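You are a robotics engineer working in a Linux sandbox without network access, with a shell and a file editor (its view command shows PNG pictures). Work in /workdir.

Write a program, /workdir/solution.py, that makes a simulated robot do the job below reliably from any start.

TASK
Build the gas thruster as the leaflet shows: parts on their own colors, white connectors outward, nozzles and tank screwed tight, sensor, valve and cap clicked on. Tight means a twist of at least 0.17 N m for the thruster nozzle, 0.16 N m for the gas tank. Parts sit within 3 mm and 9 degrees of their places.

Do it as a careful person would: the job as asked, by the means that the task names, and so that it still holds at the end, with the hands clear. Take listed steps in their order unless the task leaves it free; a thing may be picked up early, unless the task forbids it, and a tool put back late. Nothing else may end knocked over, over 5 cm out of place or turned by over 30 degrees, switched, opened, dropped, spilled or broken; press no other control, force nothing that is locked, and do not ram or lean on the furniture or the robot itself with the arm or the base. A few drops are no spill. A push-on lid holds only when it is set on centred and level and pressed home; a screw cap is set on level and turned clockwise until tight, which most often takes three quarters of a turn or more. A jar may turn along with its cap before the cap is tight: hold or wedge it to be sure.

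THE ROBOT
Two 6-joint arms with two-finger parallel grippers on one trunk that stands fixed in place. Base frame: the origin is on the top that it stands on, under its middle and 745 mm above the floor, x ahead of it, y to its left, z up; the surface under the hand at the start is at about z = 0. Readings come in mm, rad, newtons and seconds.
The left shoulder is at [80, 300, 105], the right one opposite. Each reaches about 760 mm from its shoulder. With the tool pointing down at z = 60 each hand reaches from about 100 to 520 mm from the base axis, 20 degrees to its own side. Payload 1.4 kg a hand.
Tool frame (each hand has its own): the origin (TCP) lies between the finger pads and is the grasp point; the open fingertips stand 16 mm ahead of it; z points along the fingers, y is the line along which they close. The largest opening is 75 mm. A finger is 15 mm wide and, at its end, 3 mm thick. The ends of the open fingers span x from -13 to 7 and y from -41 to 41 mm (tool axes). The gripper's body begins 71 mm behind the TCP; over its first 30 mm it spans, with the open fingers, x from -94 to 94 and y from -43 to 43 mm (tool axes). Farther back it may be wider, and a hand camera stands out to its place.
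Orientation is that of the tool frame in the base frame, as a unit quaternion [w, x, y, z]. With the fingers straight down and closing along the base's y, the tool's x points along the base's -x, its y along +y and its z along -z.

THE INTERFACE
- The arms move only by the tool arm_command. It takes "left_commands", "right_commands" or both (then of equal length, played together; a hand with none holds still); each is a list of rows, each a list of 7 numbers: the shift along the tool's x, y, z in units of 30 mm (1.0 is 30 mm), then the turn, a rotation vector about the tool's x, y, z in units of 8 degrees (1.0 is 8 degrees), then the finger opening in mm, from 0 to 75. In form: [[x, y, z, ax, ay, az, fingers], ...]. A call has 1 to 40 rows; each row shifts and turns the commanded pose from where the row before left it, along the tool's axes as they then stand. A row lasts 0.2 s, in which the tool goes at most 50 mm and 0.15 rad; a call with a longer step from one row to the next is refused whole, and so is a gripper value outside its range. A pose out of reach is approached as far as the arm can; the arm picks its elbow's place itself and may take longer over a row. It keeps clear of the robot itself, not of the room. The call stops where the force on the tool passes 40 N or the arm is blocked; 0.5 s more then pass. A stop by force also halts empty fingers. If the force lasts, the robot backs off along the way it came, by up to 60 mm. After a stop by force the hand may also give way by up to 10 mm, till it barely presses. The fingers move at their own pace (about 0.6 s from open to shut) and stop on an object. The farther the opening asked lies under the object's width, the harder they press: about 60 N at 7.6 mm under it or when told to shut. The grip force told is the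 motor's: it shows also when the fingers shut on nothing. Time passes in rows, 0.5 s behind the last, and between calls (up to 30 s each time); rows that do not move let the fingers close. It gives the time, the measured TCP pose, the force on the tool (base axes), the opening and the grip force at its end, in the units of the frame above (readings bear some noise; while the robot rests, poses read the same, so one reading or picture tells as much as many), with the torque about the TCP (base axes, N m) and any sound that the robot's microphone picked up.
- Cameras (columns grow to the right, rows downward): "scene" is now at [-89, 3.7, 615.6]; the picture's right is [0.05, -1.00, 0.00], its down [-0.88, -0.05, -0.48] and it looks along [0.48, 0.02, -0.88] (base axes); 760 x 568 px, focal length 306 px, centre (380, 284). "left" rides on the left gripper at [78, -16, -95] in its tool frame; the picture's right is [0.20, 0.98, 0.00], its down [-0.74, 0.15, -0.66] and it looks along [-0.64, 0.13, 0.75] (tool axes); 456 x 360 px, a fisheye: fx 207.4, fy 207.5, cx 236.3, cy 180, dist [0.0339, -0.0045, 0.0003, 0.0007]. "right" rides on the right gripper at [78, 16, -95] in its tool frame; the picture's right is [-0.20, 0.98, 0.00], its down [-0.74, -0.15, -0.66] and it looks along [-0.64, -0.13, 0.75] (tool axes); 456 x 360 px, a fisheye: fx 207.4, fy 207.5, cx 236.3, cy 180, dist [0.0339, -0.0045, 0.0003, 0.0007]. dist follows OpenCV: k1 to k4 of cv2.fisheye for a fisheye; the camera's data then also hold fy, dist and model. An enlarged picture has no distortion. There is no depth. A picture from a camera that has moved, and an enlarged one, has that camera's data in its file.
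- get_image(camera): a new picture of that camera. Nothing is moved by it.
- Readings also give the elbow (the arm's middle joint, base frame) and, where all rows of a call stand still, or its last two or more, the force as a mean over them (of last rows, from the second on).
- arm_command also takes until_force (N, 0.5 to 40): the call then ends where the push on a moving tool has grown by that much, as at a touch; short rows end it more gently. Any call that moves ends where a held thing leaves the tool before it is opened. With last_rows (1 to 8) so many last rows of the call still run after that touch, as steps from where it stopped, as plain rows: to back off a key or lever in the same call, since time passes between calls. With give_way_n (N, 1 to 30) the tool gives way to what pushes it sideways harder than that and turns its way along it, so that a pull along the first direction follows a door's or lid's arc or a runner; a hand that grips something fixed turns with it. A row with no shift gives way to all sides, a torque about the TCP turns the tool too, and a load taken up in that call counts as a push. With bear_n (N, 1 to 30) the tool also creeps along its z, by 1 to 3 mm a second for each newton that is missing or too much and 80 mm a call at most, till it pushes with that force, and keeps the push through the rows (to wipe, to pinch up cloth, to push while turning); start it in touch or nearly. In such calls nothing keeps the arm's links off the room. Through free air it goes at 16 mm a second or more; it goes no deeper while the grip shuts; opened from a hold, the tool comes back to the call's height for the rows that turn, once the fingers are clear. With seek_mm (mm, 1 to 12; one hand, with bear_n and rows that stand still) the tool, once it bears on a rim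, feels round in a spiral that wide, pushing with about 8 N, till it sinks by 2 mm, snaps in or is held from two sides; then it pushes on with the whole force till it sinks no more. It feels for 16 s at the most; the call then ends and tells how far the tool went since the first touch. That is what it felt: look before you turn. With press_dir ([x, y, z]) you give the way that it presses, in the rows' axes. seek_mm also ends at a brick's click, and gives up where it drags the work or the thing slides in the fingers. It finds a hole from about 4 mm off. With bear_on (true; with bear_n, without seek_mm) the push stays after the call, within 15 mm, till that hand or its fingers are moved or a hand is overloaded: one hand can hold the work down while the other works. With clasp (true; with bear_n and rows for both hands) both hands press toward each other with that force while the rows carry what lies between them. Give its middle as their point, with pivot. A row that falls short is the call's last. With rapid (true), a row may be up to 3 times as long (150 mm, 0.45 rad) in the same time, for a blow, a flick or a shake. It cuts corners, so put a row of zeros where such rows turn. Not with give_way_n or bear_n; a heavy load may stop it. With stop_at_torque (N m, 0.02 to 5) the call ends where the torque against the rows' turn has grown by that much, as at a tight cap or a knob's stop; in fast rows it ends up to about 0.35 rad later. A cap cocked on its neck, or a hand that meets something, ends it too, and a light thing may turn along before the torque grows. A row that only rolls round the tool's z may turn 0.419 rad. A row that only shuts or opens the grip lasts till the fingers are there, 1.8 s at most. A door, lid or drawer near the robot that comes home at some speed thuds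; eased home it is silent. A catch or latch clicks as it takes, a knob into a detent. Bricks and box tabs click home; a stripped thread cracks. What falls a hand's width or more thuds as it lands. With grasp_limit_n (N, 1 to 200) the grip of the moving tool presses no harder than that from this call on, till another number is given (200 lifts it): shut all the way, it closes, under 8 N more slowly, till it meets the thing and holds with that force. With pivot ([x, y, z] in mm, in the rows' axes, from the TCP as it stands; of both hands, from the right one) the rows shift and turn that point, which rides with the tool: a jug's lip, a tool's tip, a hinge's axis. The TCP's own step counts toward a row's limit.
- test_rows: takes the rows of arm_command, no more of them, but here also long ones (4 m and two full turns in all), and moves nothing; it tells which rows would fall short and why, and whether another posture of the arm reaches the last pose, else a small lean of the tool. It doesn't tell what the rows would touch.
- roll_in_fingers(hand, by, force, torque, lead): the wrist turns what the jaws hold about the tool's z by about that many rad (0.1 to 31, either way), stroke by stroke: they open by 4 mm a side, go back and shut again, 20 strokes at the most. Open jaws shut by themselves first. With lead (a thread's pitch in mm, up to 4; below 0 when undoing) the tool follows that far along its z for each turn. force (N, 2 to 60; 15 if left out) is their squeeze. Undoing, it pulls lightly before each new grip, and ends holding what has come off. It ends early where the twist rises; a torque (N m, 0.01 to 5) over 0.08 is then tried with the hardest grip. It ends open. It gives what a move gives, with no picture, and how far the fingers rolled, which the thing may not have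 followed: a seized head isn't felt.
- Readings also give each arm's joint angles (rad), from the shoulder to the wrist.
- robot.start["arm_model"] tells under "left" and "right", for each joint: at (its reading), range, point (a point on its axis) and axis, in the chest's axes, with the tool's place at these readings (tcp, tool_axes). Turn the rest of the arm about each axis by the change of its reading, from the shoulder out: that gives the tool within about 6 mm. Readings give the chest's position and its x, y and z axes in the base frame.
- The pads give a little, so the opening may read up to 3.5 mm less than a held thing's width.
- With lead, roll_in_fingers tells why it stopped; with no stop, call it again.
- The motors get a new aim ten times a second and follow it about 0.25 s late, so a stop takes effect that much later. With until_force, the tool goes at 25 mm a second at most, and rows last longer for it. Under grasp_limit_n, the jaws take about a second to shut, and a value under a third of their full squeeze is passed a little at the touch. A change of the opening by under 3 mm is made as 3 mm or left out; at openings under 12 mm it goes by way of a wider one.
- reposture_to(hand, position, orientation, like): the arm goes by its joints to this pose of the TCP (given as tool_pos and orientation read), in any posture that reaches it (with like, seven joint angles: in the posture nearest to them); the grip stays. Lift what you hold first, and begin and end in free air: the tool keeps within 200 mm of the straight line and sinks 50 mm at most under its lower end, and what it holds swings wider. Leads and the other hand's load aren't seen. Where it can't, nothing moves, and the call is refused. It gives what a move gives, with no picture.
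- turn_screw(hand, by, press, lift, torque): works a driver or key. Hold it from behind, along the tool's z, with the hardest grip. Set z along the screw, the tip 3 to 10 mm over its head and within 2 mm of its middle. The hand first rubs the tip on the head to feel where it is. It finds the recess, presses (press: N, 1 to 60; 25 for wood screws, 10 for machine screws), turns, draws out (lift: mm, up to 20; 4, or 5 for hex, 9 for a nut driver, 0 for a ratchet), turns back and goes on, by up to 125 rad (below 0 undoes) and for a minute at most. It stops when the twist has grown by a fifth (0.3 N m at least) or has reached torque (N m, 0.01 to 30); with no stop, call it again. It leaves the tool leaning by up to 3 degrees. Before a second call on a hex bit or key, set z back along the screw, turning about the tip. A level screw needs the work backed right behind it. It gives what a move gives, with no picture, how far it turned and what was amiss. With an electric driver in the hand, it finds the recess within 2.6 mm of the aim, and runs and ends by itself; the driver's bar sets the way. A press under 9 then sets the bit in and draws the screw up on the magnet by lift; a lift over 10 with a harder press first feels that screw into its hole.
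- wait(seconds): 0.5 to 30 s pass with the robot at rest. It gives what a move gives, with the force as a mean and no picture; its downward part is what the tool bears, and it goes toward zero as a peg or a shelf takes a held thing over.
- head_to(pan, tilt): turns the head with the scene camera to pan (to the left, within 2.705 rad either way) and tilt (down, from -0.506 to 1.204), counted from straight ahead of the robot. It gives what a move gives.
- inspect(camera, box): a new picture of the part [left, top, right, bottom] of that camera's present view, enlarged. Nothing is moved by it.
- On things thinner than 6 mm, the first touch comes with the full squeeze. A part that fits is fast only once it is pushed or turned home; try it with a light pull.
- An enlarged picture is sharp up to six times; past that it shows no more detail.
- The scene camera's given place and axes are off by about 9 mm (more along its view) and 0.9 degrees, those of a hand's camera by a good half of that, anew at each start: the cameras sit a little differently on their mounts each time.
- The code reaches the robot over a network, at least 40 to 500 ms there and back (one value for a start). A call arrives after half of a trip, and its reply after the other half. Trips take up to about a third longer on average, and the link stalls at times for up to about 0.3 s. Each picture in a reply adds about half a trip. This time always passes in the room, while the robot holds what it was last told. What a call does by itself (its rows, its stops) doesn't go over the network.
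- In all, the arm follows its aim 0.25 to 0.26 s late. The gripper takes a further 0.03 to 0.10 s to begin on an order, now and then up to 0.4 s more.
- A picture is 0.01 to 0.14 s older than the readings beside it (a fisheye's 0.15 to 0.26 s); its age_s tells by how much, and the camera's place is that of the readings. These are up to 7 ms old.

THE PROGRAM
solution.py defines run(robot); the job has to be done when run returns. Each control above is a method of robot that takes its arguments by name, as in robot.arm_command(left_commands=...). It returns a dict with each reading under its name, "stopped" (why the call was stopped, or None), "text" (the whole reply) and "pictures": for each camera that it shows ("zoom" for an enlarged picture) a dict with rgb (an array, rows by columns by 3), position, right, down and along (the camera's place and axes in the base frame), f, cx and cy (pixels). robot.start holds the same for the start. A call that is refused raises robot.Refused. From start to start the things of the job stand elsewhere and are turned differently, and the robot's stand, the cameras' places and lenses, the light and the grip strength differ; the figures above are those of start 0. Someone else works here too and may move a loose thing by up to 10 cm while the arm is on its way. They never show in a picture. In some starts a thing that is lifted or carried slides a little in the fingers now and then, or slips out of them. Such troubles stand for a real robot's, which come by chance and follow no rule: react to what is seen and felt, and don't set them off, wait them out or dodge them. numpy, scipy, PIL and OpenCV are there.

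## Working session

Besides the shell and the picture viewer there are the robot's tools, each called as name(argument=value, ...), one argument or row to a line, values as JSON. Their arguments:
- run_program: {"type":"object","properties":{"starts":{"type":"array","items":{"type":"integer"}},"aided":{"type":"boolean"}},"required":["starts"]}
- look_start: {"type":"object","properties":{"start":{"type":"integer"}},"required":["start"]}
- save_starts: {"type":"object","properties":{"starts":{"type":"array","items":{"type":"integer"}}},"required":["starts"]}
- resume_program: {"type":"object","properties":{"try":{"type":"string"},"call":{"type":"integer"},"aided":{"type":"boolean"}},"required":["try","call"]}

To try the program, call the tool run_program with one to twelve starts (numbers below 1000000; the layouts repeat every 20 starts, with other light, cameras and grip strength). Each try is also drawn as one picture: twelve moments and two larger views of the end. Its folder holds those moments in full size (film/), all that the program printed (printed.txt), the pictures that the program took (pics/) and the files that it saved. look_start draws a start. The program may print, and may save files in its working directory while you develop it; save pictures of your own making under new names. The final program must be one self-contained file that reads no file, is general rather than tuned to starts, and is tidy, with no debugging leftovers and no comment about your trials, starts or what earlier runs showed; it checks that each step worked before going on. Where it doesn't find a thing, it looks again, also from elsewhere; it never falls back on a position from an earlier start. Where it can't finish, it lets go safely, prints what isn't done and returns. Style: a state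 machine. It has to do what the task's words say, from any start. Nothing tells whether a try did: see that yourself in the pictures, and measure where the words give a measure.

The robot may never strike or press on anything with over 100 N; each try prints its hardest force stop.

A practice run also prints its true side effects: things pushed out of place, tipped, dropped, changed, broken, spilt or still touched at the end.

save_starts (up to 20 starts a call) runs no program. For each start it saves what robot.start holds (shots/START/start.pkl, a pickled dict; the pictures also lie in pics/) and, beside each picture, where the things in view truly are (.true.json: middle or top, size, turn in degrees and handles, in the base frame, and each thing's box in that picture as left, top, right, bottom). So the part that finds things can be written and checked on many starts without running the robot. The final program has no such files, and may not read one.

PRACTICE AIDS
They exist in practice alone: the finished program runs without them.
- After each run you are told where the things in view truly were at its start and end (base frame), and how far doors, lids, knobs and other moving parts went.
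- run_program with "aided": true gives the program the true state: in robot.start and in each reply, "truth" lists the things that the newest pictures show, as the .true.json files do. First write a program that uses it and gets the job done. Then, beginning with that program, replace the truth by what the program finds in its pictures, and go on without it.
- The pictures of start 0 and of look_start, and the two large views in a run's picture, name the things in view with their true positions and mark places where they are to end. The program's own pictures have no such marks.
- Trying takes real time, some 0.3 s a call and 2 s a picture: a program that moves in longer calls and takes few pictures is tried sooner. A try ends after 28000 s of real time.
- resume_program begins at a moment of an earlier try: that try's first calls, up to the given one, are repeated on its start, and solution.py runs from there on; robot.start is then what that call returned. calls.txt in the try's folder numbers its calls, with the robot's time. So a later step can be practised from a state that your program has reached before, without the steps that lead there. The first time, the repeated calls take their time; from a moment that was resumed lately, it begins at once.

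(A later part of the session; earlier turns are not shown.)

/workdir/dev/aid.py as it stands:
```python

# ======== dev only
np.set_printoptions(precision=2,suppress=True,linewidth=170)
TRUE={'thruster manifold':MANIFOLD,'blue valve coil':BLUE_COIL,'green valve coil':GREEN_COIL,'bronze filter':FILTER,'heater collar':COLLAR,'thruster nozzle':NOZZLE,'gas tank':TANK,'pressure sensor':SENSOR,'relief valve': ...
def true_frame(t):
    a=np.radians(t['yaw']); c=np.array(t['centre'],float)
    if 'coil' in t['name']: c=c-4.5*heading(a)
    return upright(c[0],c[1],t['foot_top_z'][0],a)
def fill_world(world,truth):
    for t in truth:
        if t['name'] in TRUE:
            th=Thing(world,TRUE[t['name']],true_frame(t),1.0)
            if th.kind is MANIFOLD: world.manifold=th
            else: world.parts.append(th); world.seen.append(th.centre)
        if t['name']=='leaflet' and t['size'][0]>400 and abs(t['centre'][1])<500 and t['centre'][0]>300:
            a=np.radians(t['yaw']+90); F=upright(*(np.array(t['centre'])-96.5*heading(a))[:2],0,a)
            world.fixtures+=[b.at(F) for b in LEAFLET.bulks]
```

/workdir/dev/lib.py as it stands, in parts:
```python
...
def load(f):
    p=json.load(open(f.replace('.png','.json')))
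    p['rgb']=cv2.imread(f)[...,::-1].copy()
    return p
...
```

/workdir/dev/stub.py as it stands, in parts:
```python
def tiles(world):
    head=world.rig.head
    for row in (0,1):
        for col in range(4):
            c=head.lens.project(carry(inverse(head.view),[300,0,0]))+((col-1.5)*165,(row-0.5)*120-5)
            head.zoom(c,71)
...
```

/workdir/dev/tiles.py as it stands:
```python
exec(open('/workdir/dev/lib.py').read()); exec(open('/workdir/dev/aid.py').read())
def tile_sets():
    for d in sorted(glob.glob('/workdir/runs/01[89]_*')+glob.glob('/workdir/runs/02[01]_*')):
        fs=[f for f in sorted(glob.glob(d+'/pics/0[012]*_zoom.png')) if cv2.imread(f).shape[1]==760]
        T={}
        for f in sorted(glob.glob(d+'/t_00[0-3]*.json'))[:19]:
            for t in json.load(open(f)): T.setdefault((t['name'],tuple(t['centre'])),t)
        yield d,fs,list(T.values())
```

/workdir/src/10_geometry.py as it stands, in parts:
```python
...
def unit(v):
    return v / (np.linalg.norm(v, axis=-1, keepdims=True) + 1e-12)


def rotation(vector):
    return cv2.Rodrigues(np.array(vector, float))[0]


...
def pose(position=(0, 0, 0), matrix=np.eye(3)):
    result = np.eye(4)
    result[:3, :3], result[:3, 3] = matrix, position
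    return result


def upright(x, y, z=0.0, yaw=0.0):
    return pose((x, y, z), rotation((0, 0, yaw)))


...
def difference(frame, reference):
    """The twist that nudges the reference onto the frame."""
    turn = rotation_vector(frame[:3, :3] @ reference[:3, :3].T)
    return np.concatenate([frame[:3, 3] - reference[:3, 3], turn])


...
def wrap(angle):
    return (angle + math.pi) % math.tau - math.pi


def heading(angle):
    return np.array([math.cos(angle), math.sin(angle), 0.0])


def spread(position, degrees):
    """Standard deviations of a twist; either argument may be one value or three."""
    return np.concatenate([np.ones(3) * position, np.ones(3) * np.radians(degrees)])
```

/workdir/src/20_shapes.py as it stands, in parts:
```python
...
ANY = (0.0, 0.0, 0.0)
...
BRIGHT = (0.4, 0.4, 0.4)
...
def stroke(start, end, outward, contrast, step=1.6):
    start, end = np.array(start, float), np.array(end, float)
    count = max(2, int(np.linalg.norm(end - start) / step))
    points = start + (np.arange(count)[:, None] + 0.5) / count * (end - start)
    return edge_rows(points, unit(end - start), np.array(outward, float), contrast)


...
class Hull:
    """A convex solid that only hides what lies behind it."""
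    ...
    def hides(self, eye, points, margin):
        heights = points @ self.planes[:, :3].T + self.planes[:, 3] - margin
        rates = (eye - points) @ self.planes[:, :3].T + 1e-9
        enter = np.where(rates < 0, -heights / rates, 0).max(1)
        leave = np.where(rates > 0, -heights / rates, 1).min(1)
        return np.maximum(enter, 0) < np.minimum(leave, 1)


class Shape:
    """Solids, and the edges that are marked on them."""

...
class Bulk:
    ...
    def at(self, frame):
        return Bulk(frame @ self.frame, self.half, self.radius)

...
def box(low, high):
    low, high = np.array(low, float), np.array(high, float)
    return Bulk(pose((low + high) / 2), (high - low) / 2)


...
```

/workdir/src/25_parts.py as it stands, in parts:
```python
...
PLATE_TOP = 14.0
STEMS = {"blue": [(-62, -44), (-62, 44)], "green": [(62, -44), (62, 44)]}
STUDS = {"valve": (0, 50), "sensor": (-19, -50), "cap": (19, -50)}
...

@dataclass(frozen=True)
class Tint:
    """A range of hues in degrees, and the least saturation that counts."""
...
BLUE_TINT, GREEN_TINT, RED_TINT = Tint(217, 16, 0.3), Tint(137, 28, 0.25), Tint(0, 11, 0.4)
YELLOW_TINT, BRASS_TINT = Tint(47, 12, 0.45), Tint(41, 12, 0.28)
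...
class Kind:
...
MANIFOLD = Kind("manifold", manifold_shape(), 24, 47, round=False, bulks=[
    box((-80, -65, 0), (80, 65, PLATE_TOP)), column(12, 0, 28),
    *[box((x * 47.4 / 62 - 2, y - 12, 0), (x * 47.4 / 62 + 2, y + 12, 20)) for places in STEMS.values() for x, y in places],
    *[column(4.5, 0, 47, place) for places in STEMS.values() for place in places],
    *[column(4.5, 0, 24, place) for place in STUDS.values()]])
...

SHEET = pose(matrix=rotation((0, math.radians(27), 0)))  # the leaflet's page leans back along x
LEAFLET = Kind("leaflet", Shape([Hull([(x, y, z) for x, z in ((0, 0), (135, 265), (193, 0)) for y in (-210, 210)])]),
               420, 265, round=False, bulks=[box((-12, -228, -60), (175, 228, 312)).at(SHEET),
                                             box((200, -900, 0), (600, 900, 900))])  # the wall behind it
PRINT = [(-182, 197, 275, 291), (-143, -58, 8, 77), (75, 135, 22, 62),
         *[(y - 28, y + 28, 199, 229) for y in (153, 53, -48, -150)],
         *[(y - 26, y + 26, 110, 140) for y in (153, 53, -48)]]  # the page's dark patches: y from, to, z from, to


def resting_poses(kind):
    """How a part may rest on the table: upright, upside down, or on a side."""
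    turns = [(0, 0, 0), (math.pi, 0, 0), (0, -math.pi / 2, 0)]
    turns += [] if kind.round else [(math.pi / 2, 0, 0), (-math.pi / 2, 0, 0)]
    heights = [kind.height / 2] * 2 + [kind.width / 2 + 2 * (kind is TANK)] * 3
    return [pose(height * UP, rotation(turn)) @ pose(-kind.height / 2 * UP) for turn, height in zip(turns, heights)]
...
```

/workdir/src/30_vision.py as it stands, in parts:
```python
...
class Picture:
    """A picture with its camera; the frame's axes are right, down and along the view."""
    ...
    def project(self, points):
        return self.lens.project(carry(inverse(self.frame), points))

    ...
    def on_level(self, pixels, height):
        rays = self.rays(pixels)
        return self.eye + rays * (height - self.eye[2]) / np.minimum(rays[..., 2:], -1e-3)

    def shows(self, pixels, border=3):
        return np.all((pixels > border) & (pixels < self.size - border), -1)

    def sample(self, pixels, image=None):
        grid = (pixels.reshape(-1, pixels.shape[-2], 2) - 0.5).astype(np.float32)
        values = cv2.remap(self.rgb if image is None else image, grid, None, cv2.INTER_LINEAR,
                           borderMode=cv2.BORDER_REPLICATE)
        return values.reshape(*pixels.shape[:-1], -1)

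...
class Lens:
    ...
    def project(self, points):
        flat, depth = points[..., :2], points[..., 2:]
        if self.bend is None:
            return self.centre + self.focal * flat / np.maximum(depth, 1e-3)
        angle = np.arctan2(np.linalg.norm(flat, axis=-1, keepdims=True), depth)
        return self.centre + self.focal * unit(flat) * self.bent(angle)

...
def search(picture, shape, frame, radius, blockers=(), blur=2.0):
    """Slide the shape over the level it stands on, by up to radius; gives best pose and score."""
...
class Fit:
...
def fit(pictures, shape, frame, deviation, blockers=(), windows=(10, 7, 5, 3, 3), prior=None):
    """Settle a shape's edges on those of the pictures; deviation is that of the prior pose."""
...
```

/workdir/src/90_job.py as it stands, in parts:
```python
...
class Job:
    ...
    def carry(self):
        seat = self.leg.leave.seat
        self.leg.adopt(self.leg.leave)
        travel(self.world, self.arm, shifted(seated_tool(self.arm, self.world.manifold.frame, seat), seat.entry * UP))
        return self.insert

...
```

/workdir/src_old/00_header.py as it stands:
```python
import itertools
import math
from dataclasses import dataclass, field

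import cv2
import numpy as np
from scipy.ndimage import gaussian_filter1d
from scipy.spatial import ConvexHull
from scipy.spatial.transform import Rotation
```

```bash
cd /workdir && cat > src/70_survey.py <<'E'
# ---------------------------------------------------------------- finding things anew

def grid(*axes):
    return np.stack(np.meshgrid(*axes, indexing="ij"), -1).reshape(-1, len(axes))


def readings_at(picture, image, points, places):
    """For each place (x, y, yaw): what the image has where these points of a thing there would be."""
    readings = []
    for chunk in np.array_split(places, len(places) // 8000 + 1):
        flat = (points[:, 0] + 1j * points[:, 1]) * np.exp(1j * chunk[:, 2:]) + chunk[:, :1] + 1j * chunk[:, 1:2]
        pixels = picture.project(np.stack(np.broadcast_arrays(flat.real, flat.imag, points[:, 2]), -1))
        readings.append(picture.sample(pixels, image) * picture.shows(pixels)[..., None])
    return np.vstack(readings)


def best_places(rate, places, steps, count):
    """The best of the places that lie apart, each made finer; gives their scores and frames."""
    scores, best = rate(places), []
    for _ in range(count):
        place = places[np.argmax(scores)]
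        alike = np.abs(np.column_stack([places[:, :2] - place[:2], wrap(places[:, 2] - place[2])])) < 2.5 * steps
        scores[alike.all(1)] = -np.inf
        for scale in (1, 0.4, 0.15):
            near = place + grid(*[np.linspace(-1, 1, 7)] * 3) * steps * scale
            place = near[np.argmax(rate(near))]
        best.append((rate(place[None])[0], upright(place[0], place[1], 0, place[2])))
    return sorted(best, key=lambda one: -one[0])


def find_leaflet(picture):
    """Where the leaflet stands, by the dark patches on its page; None if it isn't seen."""
    page = np.random.default_rng(0).uniform((0, -205, 5), (0, 205, 295), (260, 3))
    ink = np.any([(page[:, 1] > y0) & (page[:, 1] < y1) & (page[:, 2] > z0) & (page[:, 2] < z1)
                  for y0, y1, z0, z1 in PRINT], 0)
    table = grid([-14], np.arange(-190, 200, 20), [0])
    points, paper = np.vstack([carry(SHEET, page), table]), np.append(~ink, np.zeros(len(table)))
    grey = np.log(picture.blurred(2).mean(-1) + 20) - np.log(picture.blurred(14).mean(-1) + 20)

    def rate(places):
        values = np.clip(readings_at(picture, grey, points, places)[..., 0], -0.3, 0.3)
        return unit(values - values.mean(1, keepdims=True)) @ unit(paper - paper.mean())

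    steps = np.array([20, 20, 0.12])
    places = grid(np.arange(200, 760, 20), np.arange(-600, 600, 20), np.arange(-1.2, 1.25, 0.12))
    score, frame = best_places(rate, places, steps, 6)[0]
    find_leaflet.score = score
    return Fit(frame, np.diag(spread(4, 1) ** -2), score, len(points)) if score > 0.5 else None


def guess_manifold(picture):
    """Frames in which the manifold's coloured places fall on their colours, the likeliest first."""
    tints = [BLUE_TINT] * 2 + [GREEN_TINT] * 2 + [RED_TINT, YELLOW_TINT]
    points = np.array([(*place, PLATE_TOP + 3) for place in
                       (*STEMS["blue"], *STEMS["green"], STUDS["cap"], STUDS["sensor"])])
    masks = [cv2.GaussianBlur(np.float32(picture.mask(tint)), (0, 0), 2) for tint in tints]
    anchors = [(picture.on_level(pixel, PLATE_TOP + 3), point) for point, tint in zip(points[:4], tints)
               for pixel in spots(picture, tint, 5)]
    places = np.array([(*(anchor - rotation((0, 0, yaw)) @ point)[:2], yaw) for anchor, point in anchors
                       for yaw in np.arange(0, math.tau, 0.08)])

    def rate(places):
        return sum(np.sqrt(np.minimum(readings_at(picture, mask, point[None], places)[:, 0, 0], 0.5))
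                   for mask, point in zip(masks, points))

    return [(score, frame) for score, frame in best_places(rate, places, np.array([8, 8, 0.1]), 4)] if anchors else []


def spots(picture, tint, least):
    """The middles of the spots that have a tint and at least so many pixels."""
    mask = cv2.morphologyEx(picture.mask(tint), cv2.MORPH_CLOSE, np.ones((3, 3)))
    _, _, sizes, middles = cv2.connectedComponentsWithStats(mask)
    return middles[1:][sizes[1:, cv2.CC_STAT_AREA] >= least] + 0.5
E
cat > dev/s0.py <<'E'
exec(open('/workdir/dev/tiles.py').read())
import time
def leaf_true(T):
    for t in T:
        if t['name']=='leaflet' and t['size'][0]>400 and abs(t['centre'][1])<500 and t['centre'][0]>300:
            a=np.radians(t['yaw']+90); return upright(*(np.array(t['centre'])-96.5*heading(a))[:2],0,a)
def cases():
    for s in range(20):
        yield s,Picture(load(f'shots/{s}/pics/000_scene.png')),json.load(open(f'shots/{s}/pics/000_scene.true.json'))['things']
    for d in sorted(glob.glob('runs/022_*')):
        R=pickle.load(open(d+'/rec.pkl','rb'))
        for v in R['views']: yield d[-2:],Picture(v['whole']['pictures']['scene']),R['start']['truth']
def tw(t): return np.r_[t[:2],np.degrees(t[5])].round(1)
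if __name__=='__main__':
  for s,p,T in cases():
    t=time.time(); f=find_leaflet(p); t1=time.time(); L=leaf_true(T)
    M=[true_frame(t) for t in T if t['name']=='thruster manifold'][0]
    g=guess_manifold(p)
    print(s,'leaf %.2f'%find_leaflet.score,f and (tw(difference(f.frame,L)) if L is not None else f.frame[:2,3].round()),'%.1fs'%(t1-t),'| man',[round(float(a),1) for a,_ in g],tw(difference(g[0][1],M)),'%.1fs'%(time.time()-t1),flush=True)
E
python3 dev/s0.py
```

```text
0 leaf 0.65 [ 6.8  0.7 -2.9] 1.3s | man [3.5, 1.6, 1.4, 1.4] [-6.1 -7.5 -2. ] 0.1s
1 leaf 0.71 [ 530. -220.] 1.1s | man [4.2, 2.1, 2.0, 1.8] [-19.8   2.9   2. ] 0.1s
2 leaf 0.45 None 1.0s | man [4.2, 1.5, 1.4, 1.4] [-16.9  -8.9  -1.6] 0.1s
3 leaf 0.74 [ 548. -327.] 1.1s | man [4.2, 4.1, 3.8, 1.9] [-4.7 -7.2 -3. ] 0.1s
4 leaf 0.75 [33.  24.4 -1. ] 1.0s | man [4.2, 3.9, 2.4, 1.8] [10.3 24.9  3.2] 0.1s
5 leaf 0.67 [27.6  8.2 -0.2] 1.1s | man [4.2, 4.0, 2.1, 1.9] [ 5.  -5.6 -1.6] 0.1s
6 leaf 0.66 [ 6.8  0.7 -0.8] 0.7s | man [4.2, 3.5, 1.9, 1.6] [-5.5 -0.3  3.3] 0.1s
7 leaf 0.46 None 0.7s | man [3.2, 2.1, 2.1, 1.5] [-9.  -5.3 -1.5] 0.1s
8 leaf 0.69 [-22.3  -2.   -1.1] 0.7s | man [4.2, 4.2, 2.1, 2.1] [-25.6  -1.6  -2.6] 0.1s
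9 leaf 0.75 [  5.4 -12.   -0.5] 0.8s | man [4.2, 2.1, 2.1, 2.0] [ -6.9 -14.4   2.7] 0.1s
10 leaf 0.59 [18.1 -0.7  0.1] 1.0s | man [4.2, 2.2, 2.2, 2.1] [-2.2 -7.6 -1.8] 0.1s
11 leaf 0.70 [ 5.9  9.2 -2. ] 1.0s | man [4.2, 4.2, 3.9, 1.8] [-13.8   3.3   0.7] 0.1s
12 leaf 0.51 [-15.7  -5.6  -0.1] 1.0s | man [4.2, 1.9, 1.9, 1.7] [-22.   -8.8   0.2] 0.1s
13 leaf 0.75 [11.5 -3.1 -1.4] 1.0s | man [4.2, 3.7, 2.1, 1.8] [-2.4 -2.9 -1.5] 0.1s
14 leaf 0.75 [ 2.8 15.  -0.8] 1.0s | man [4.2, 3.6, 2.1, 2.1] [-10.9   7.4   2.4] 0.1s
15 leaf 0.74 [ -6.1 -18.1  -1.5] 0.9s | man [4.2, 3.9, 1.8, 1.7] [-8.3 -4.7 -2.9] 0.1s
16 leaf 0.73 [20.2 16.9 -1.8] 0.9s | man [4.2, 4.1, 4.0, 1.8] [-3.8  8.3 -1.3] 0.1s
17 leaf 0.71 [ 8.9 13.2 -1.5] 0.8s | man [4.2, 4.2, 2.1, 2.1] [-11.7   2.9   1.1] 0.1s
18 leaf 0.70 [23.9 25.6 -1.8] 0.9s | man [4.2, 4.1, 4.0, 2.1] [ 1.1 18.5 -0.7] 0.1s
19 leaf 0.75 [19.9  5.9 -2.7] 0.9s | man [4.2, 3.8, 1.8, 1.7] [-0.  -1.6  2.2] 0.1s
22 leaf 0.65 [ 9.8 -1.  -3.1] 0.9s | man [4.2, 1.5, 1.4, 1.4] [-4.5 -5.6 -0.2] 0.1s
22 leaf 0.68 [ 9.2  0.3 -3.2] 0.9s | man [4.2, 1.5, 1.4, 1.4] [-4.5 -5.4 -0.4] 0.1s
23 leaf 0.53 [ 512. -315.] 1.0s | man [4.2, 1.6, 1.6, 1.5] [-24.5   1.2   0.6] 0.1s
23 leaf 0.69 [ 510. -315.] 1.0s | man [2.8, 1.5, 1.4, 1.4] [-18.9   7.   -0.7] 0.1s
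25 leaf 0.71 [20.2  8.2 -0.2] 1.0s | man [4.2, 4.0, 2.1, 2.0] [-1.8 -2.5 -3. ] 0.1s
25 leaf 0.72 [20.2  8.2 -0.5] 0.9s | man [4.2, 4.0, 2.1, 2.0] [-2.  -1.7 -2.7] 0.1s
26 leaf 0.66 [13.5 11.  -4. ] 1.0s | man [3.7, 1.6, 1.4, 1.4] [-1.3  4.7 -0.6] 0.1s
26 leaf 0.66 [13.5 11.  -4. ] 0.8s | man [3.6, 1.6, 1.5, 1.4] [-1.3  5.1 -0.7] 0.1s
30 leaf 0.65 [ -2.9 -18.7   0.5] 0.7s | man [4.2, 1.9, 1.9, 1.7] [-13.6 -13.5  -1.2] 0.1s
30 leaf 0.66 [ -2.9 -18.7   0.5] 0.8s | man [4.2, 4.2, 4.2, 2.0] [-13.7 -13.   -1.1] 0.1s
31 leaf 0.70 [-16.8  -2.4  -1.8] 0.8s | man [4.2, 4.1, 4.1, 1.6] [-21.5  -2.9   1.5] 0.1s
31 leaf 0.71 [-17.8  -1.4  -1.8] 0.9s | man [4.2, 4.0, 4.0, 1.6] [-21.1  -3.3   1.2] 0.1s
32 leaf 0.68 [  1.6 -17.6  -1.8] 1.1s | man [4.2, 1.6, 1.6, 1.5] [ -2.4 -24.    3.5] 0.1s
32 leaf 0.69 [  1.6 -17.6  -1.5] 1.2s | man [4.1, 1.7, 1.6, 1.5] [ -4.1 -24.4   1.6] 0.1s
33 leaf 0.76 [-6.5 13.9 -1.5] 1.0s | man [4.2, 3.8, 2.1, 1.8] [-23.2  10.3   1.9] 0.1s
33 leaf 0.77 [-6.5 13.9 -1.5] 1.1s | man [4.2, 3.8, 2.1, 1.9] [-23.2  10.3   1.9] 0.1s
35 leaf 0.74 [-16.4 -12.1  -0.9] 1.0s | man [4.2, 4.2, 3.8, 1.7] [-23.1 -11.3   1.4] 0.1s
35 leaf 0.75 [-16.4 -12.1  -0.9] 1.0s | man [4.2, 3.8, 1.7, 1.7] [-22.9 -10.8   1. ] 0.1s
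36 leaf 0.77 [11.6  5.6 -1.5] 0.7s | man [4.2, 3.3, 1.8, 1.6] [-2.7 -3.5 -1.5] 0.1s
36 leaf 0.77 [11.6  5.6 -1.5] 0.7s | man [4.2, 1.8, 1.7, 1.6] [-1.7 -2.8 -0.5] 0.1s
38 leaf 0.73 [-14.4 -10.1  -2. ] 0.9s | man [4.2, 2.1, 2.1, 2.1] [-27.9 -13.2  -2.8] 0.1s
38 leaf 0.73 [-14.4 -10.1  -2. ] 0.9s | man [4.2, 2.1, 2.1, 2.1] [-27.8 -13.2  -2.6] 0.1s
39 leaf 0.63 [-16.8   5.9  -1.1] 1.1s | man [3.6, 3.5, 2.0, 2.0] [-18.    9.1   5.2] 0.1s
39 leaf 0.63 [-17.8   5.9  -1.1] 1.0s | man [4.2, 4.1, 2.0, 2.0] [-17.6  12.5  -1.9] 0.1s
```

```bash
cd /workdir && python3 - <<'E'
def sub(f,a,b,n=1):
    s=open(f).read(); assert s.count(a)>=1,(f,a); s=s.replace(a,b) if n==0 else s.replace(a,b,n); open(f,'w').write(s)
f='src/25_parts.py'
s=open(f).read(); a=s.index('SHEET = pose'); b=s.index('PRINT = [')
s=s[:a]+'''LEAFLET = Kind("leaflet", leaflet_shape(), 420, 265, round=False, bulks=[
    box((-12, -228, -60), (175, 228, 312)).at(SHEET), box((200, -900, 0), (600, 900, 900))])  # and the wall behind
'''+s[b:]
s=s.replace('''@dataclass(frozen=True)
class Tint''','''SHEET = pose(matrix=rotation((0, math.radians(27), 0)))  # the leaflet's page leans back along x


def leaflet_shape():
    """The leaflet's stand, with its origin in the middle of the page's lower edge."""
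    top = carry(SHEET, (0, 0, 297))
    marks = [stroke((0, -208, 0), (0, 208, 0), (-1, 0, 0), BRIGHT, 6)]
    marks += [stroke((0, y, 0), top + (0, y, 0), (0, y, 0), ANY, 9) for y in (-210, 210)]
    return Shape([Hull([corner + (0, y, 0) for corner in (0 * top, top, (193, 0, 0) + 0 * top) for y in (-210, 210)])],
                 marks)


@dataclass(frozen=True)
class Tint''')
open(f,'w').write(s)
sub('src/20_shapes.py','''        return np.maximum(enter, 0) < np.minimum(leave, 1)
''','''        return np.maximum(enter, 0) < np.minimum(leave, 1)

    def outline(self, eye):
        return []
''')
sub('src/70_survey.py','''    find_leaflet.score = score
    return Fit(frame, np.diag(spread(4, 1) ** -2), score, len(points)) if score > 0.5 else None
''','''    find_leaflet.score = score
    if score > 0.42:
        return fit([picture], LEAFLET.shape, frame, spread((10, 10, 0.1), (0.01, 0.01, 2)), (), (7, 5, 4, 3))
''')
E
python3 - <<'E'
exec(open('/workdir/dev/s0.py').read().split("if __name__")[0])
E=[]
for s,p,T in list(cases())[::2]:
    f=find_leaflet(p); L=leaf_true(T)
    if f is None or L is None: continue
    M=[true_frame(t) for t in T if t['name']=='thruster manifold'][0]
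    g=guess_manifold(p)[0][1]
    m=fit([p],MANIFOLD.shape,search(p,MANIFOLD.shape,g,10,(),1)[0],spread((8,8,.1),(.01,.01,3)),(),(3,2,2))
    e=tw(difference(f.frame,L)); em=tw(difference(m.frame,M)); E.append(np.r_[e,em])
    print(s,'%.2f %d'%(f.support,f.count),e,em,'%.2f'%m.support,L[:3,:3].T[:2,:2]@(e-em)[:2])
print(np.mean(E,0),np.std(E,0))
E
```

```text
0 0.79 106 [ 4.8 -7.5  0.1] [-3.4 -5.4  0.3] 0.94 [ 8.16 -2.24]
2 0.71 96 [-14.2  -3.2   0.2] [-12.8  -6.5   0.7] 0.95 [-1.4  3.3]
4 0.76 102 [26.  25.3  1. ] [18.9 17.  -0.1] 0.78 [10.9   0.66]
6 0.82 110 [ 6.2  7.1 -0.6] [4.7 4.  0.3] 0.93 [1.55 3.07]
8 0.77 103 [-15.1  -6.1  -0.3] [-12.7  -0.9  -0.5] 0.82 [-5.34 -2.07]
10 0.86 115 [10.4 -2.1 -0. ] [ 8.5 -2.2  0.3] 0.98 [1.3  1.39]
12 0.81 108 [-16.1   3.8  -0.2] [-13.6  -6.    0.2] 0.66 [-1.81  9.95]
14 0.88 119 [ 0.6 13.   0.6] [0.6 9.4 0.7] 0.91 [2.36 2.72]
16 0.77 103 [15.7 16.1  0.2] [11.1  9.5 -0.4] 0.81 [7.92 1.41]
18 0.79 106 [20.3 24.8  0.2] [15.6 19.2 -0.6] 0.75 [7.28 0.64]
22 0.93 125 [10.8 -4.8 -0.3] [ 4.8 -2.7  0.1] 0.99 [ 6.  -2.1]
25 0.71 95 [13.5  6.8  1.1] [10.2 -3.7 -0.2] 0.86 [9.76 5.09]
26 0.80 108 [ 9.5  2.6 -1.1] [-1.3  3.5  0.3] 0.97 [10.78 -1.09]
30 0.87 117 [ -1.3 -10.7  -0.7] [-2.  -8.1 -0.1] 0.97 [ 2.31 -1.38]
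31 0.70 94 [-11.2  -7.4  -1. ] [-9.8 -4.1 -0.6] 0.91 [-3.32 -1.34]
32 0.84 113 [  3.7 -23.4   0.8] [ -0.4 -23.5   0.2] 0.96 [ 4.1  -0.19]
33 0.85 115 [-6.3 11.9 -0.1] [-10.4  13.   -0.3] 0.90 [ 1.99 -3.75]
35 0.81 109 [-16.1 -14.2  -0.1] [-12.1 -12.9  -0.6] 0.91 [-3.75  1.91]
36 0.83 112 [6.6 4.9 0.2] [ 5.6 -1.  -0.2] 0.89 [4.88 3.46]
38 0.76 103 [-14.2 -12.   -1.1] [-18.6 -11.9  -1.3] 0.80 [ 3.04 -3.18]
39 0.63 85 [-6.7 -0.2 -0. ] [-8.5  8.8  0.2] 0.71 [-5.09 -7.64]
[ 1.28  1.18 -0.05 -1.22 -0.21 -0.08] [12.49 12.21  0.61 10.33 10.21  0.47]
```

```bash
cd /workdir && ls && wc -l src/* dev/* && cat src/00_header.py src/10_geometry.py src/20_shapes.py
```

```text
dev
pics
runs
shots
solution.py
src
src_old
start0
     12 src/00_header.py
     72 src/10_geometry.py
    188 src/20_shapes.py
    210 src/25_parts.py
    166 src/30_vision.py
    117 src/40_kinematics.py
    267 src/50_robot.py
    174 src/60_world.py
     60 src/65_sighting.py
     74 src/70_survey.py
    314 src/80_planning.py
    132 src/85_handling.py
    138 src/87_fitting.py
    142 src/90_job.py
     14 dev/a20.py
     17 dev/aid.py
     78 dev/base.py
   4844 dev/cal0.pkl
     24 dev/cal0.py
     33 dev/cal1.py
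     49 dev/cal2.py
     29 dev/e1.py
     61 dev/e10.py
     17 dev/e11.py
     88 dev/e12.py
     31 dev/e13.py
     21 dev/e2.py
     40 dev/e20.py
     32 dev/e3.py
     38 dev/e4.py
     33 dev/e5.py
     23 dev/e6.py
     16 dev/e7.py
     35 dev/e8.py
     21 dev/e9.py
     14 dev/fr.py
     12 dev/fr2.py
     14 dev/fr3.py
     99 dev/geo0.py
     33 dev/grip0.py
     16 dev/grip1.py
     28 dev/hue.py
     11 dev/k0.py
      6 dev/k1.pkl
     24 dev/k1.py
     11 dev/k9.py
     25 dev/lib.py
      2 dev/mk.sh
     12 dev/mont.py
     32 dev/p0.py
     55 dev/prof.py
     20 dev/rec.py
     19 dev/s0.py
     16 dev/self0.py
     15 dev/self1.py
     25 dev/self2.py
     25 dev/self3.py
      7 dev/self4.py
     13 dev/short.py
     40 dev/stub.py
     31 dev/tank.py
      8 dev/tiles.py
     85 dev/trace.py
      7 dev/util.py
   8315 total
import copy
import functools
import itertools
import math
from dataclasses import dataclass

import cv2
import numpy as np
from scipy.ndimage import gaussian_filter1d
from scipy.spatial import ConvexHull
from scipy.spatial.transform import Rotation

# ---------------------------------------------------------------- geometry
# Lengths are in mm, angles in rad. A pose is a 4 x 4 matrix in the base frame.

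UP = np.array([0.0, 0.0, 1.0])


def unit(v):
    return v / (np.linalg.norm(v, axis=-1, keepdims=True) + 1e-12)


def rotation(vector):
    return cv2.Rodrigues(np.array(vector, float))[0]


def rotation_vector(matrix):
    return Rotation.from_matrix(matrix).as_rotvec()


def pose(position=(0, 0, 0), matrix=np.eye(3)):
    result = np.eye(4)
    result[:3, :3], result[:3, 3] = matrix, position
    return result


def upright(x, y, z=0.0, yaw=0.0):
    return pose((x, y, z), rotation((0, 0, yaw)))


def inverse(frame):
    return pose(-frame[:3, :3].T @ frame[:3, 3], frame[:3, :3].T)


def carry(frame, points):
    return np.asarray(points, float) @ frame[:3, :3].T + frame[:3, 3]


def shifted(frame, shift):
    return pose(frame[:3, 3] + shift, frame[:3, :3])


def nudged(frame, twist):
    """The frame shifted by twist[:3] and turned about its own origin by twist[3:]."""
    return pose(frame[:3, 3] + twist[:3], rotation(twist[3:]) @ frame[:3, :3])


def difference(frame, reference):
    """The twist that nudges the reference onto the frame."""
    turn = rotation_vector(frame[:3, :3] @ reference[:3, :3].T)
    return np.concatenate([frame[:3, 3] - reference[:3, 3], turn])


def yaw_of(frame):
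    return math.atan2(frame[1, 0], frame[0, 0])


def lean_of(frame):
    return math.acos(np.clip(frame[2, 2], -1, 1))


def wrap(angle):
    return (angle + math.pi) % math.tau - math.pi


def heading(angle):
    return np.array([math.cos(angle), math.sin(angle), 0.0])


def spread(position, degrees):
    """Standard deviations of a twist; either argument may be one value or three."""
    return np.concatenate([np.ones(3) * position, np.ones(3) * np.radians(degrees)])


# ---------------------------------------------------------------- shapes
# An edge has a contrast: the direction in RGB in which its inner side stands out.

ANY = (0.0, 0.0, 0.0)
DARK = (-0.4, -0.4, -0.4)
BRIGHT = (0.4, 0.4, 0.4)
BLUE = (-1.0, 0.0, 1.0)
GREEN = (-1.0, 1.4, -0.4)
RED = (1.0, -0.7, -0.3)
YELLOW = (0.6, 0.4, -1.0)
ORANGE = (1.0, -0.2, -0.8)
BRASS = (0.7, 0.3, -1.0)


def edge_rows(points, tangents, outward, contrast):
    """Edge samples as rows of point, tangent, outward direction and contrast."""
    columns = np.broadcast_arrays(points, tangents, outward, np.array(contrast, float))
    return np.hstack(columns).astype(float)


def ring(centre, radius, contrast, outward=None, step=1.6):
    angles = np.linspace(0, math.tau, max(8, int(math.tau * radius / step)), endpoint=False)
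    spokes = np.stack([np.cos(angles), np.sin(angles), 0 * angles], 1)
    return edge_rows(centre + radius * spokes, np.cross(UP, spokes),
                     spokes if outward is None else outward, contrast)


def stroke(start, end, outward, contrast, step=1.6):
    start, end = np.array(start, float), np.array(end, float)
    count = max(2, int(np.linalg.norm(end - start) / step))
    points = start + (np.arange(count)[:, None] + 0.5) / count * (end - start)
    return edge_rows(points, unit(end - start), np.array(outward, float), contrast)


class Lathe:
    """A round solid, from (radius, z, contrast of the flank that follows) going up."""

    def __init__(self, profile, centre=(0, 0)):
        self.centre = np.array([*centre, 0.0])
        self.profile = profile
        radii, levels = [p[0] for p in profile], [p[1] for p in profile]
        self.levels = np.linspace(levels[0] + 0.1, levels[-1] - 0.1,
                                  int((levels[-1] - levels[0]) / 1.2) + 2)
        self.radii = np.interp(self.levels, levels, radii)

    def hides(self, eye, points, margin):
        points = points - self.centre
        sight = eye - self.centre - points
        part = (self.levels - points[:, 2:]) / (sight[:, 2:] + 1e-9)
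        off = np.hypot(points[:, :1] + part * sight[:, :1], points[:, 1:2] + part * sight[:, 1:2])
        return ((part > 1e-3) & (part < 1) & (off < self.radii + margin)).any(1)

    def outline(self, eye):
        eye = eye - self.centre
        reach, bearing = math.hypot(eye[0], eye[1]) + 1e-6, math.atan2(eye[1], eye[0])
        rows = []
        for (r0, z0, contrast), (r1, z1, _) in zip(self.profile, self.profile[1:]):
            if contrast is None or z1 - z0 < 0.3:
                continue
            slope = (r1 - r0) / (z1 - z0)
            cosine = (r0 + slope * (eye[2] - z0)) / reach
            if abs(cosine) > 0.97:
                continue
            for side in (-1, 1):
                out = heading(bearing + side * math.acos(cosine))
                rows.append(stroke(self.centre + r0 * out + z0 * UP, self.centre + r1 * out + z1 * UP,
                                   out - slope * UP, contrast))
        return rows


class Block:
    """A box with rounded edges, from its low and high corner."""

    def __init__(self, low, high, contrast=None, crease=None, rounding=0.7):
        self.low, self.high = np.array(low, float), np.array(high, float)
        self.contrast, self.crease, self.rounding = contrast, crease, rounding

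    def hides(self, eye, points, margin):
        margin = margin - self.rounding / 2
        sight = eye - points + 1e-9
        first, second = (self.low - margin - points) / sight, (self.high + margin - points) / sight
        enter, leave = np.minimum(first, second).max(1), np.maximum(first, second).min(1)
        return (enter < leave) & (leave > 0) & (enter < 1)

    def outline(self, eye):
        rows, axes = [], np.eye(3)
        if self.contrast is None:
            return rows
        middle, half = (self.low + self.high) / 2, (self.high - self.low) / 2 - self.rounding
        for along, sign_a, sign_b in itertools.product(range(3), (-1, 1), (-1, 1)):
            faces = sign_a * axes[along - 1], sign_b * axes[along - 2]
            centre = middle + (faces[0] + faces[1]) * half
            seen = [face @ unit(eye - centre) > 0.02 for face in faces]
            if not any(seen) or (all(seen) and self.crease is None):
                continue
            out = unit(faces[0] + faces[1])
            if not all(seen):
                normal = unit(np.cross(axes[along], eye - centre))
                out = normal * np.sign(normal @ out)
            centre, span = centre + self.rounding * out, (half[along] - 0.5) * axes[along]
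            rows.append(stroke(centre - span, centre + span, faces[0] if all(seen) else out,
                               self.crease if all(seen) else self.contrast))
        return rows


class Hull:
    """A convex solid that only hides what lies behind it."""

    def __init__(self, corners):
        self.planes = np.unique(ConvexHull(corners).equations.round(6), axis=0)

    def hides(self, eye, points, margin):
        heights = points @ self.planes[:, :3].T + self.planes[:, 3] - margin
        rates = (eye - points) @ self.planes[:, :3].T + 1e-9
        enter = np.where(rates < 0, -heights / rates, 0).max(1)
        leave = np.where(rates > 0, -heights / rates, 1).min(1)
        return np.maximum(enter, 0) < np.minimum(leave, 1)

    def outline(self, eye):
        return []


class Shape:
    """Solids, and the edges that are marked on them."""

    def __init__(self, solids, marks=()):
        self.solids, self.marks = solids, list(marks)

    def hides(self, frame, eye, points, margin):
        local = inverse(frame)
        eye, points = carry(local, eye), carry(local, points)
        return np.any([solid.hides(eye, points, margin) for solid in self.solids], 0)

    def edges(self, frame, eye, blockers=()):
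        """Points, normals across the line of sight and contrasts of the edges in view."""
        local_eye = carry(inverse(frame), eye)
        rows = np.vstack(self.marks + [r for solid in self.solids for r in solid.outline(local_eye)])
        points, turn = carry(frame, rows[:, :3]), frame[:3, :3].T
        normals = unit(np.cross(rows[:, 3:6] @ turn, points - eye))
        normals *= np.sign(np.sum(normals * (rows[:, 6:9] @ turn), 1) + 1e-9)[:, None]
        hidden = self.hides(frame, eye, points, -0.3)
        for shape, place in blockers:
            hidden |= shape.hides(place, eye, points, 1.0)
        return points[~hidden], normals[~hidden], rows[~hidden, 9:]


class Group:
    """Shapes that are seen as one, each with its place in the group."""

    def __init__(self, members):
        self.members = members

    def edges(self, frame, eye, blockers=()):
        placed = [(shape, frame @ place) for shape, place in self.members]
        edges = [shape.edges(place, eye, [*blockers, *placed[:index], *placed[index + 1:]])
                 for index, (shape, place) in enumerate(placed)]
        return [np.vstack(column) for column in zip(*edges)]


@dataclass
class Bulk:
    """Room that a thing takes up: a box whose upright edges are grown by a radius."""
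    frame: np.ndarray
    half: np.ndarray
    radius: float = 0.0

    def at(self, frame):
        return Bulk(frame @ self.frame, self.half, self.radius)

    def distance(self, points):
        x, y, z = np.moveaxis(np.abs((points - self.frame[:3, 3]) @ self.frame[:3, :3]) - self.half, -1, 0)
        return corner_distance(corner_distance(x, y) - self.radius, z)


def corner_distance(first, second):
    outside = np.sqrt(np.maximum(first, 0) ** 2 + np.maximum(second, 0) ** 2)
    return outside + np.minimum(np.maximum(first, second), 0)


def box(low, high):
    low, high = np.array(low, float), np.array(high, float)
    return Bulk(pose((low + high) / 2), (high - low) / 2)


def column(radius, low, high, centre=(0, 0)):
    return Bulk(pose((*centre, (low + high) / 2)), np.array([0, 0, (high - low) / 2]), radius)
```

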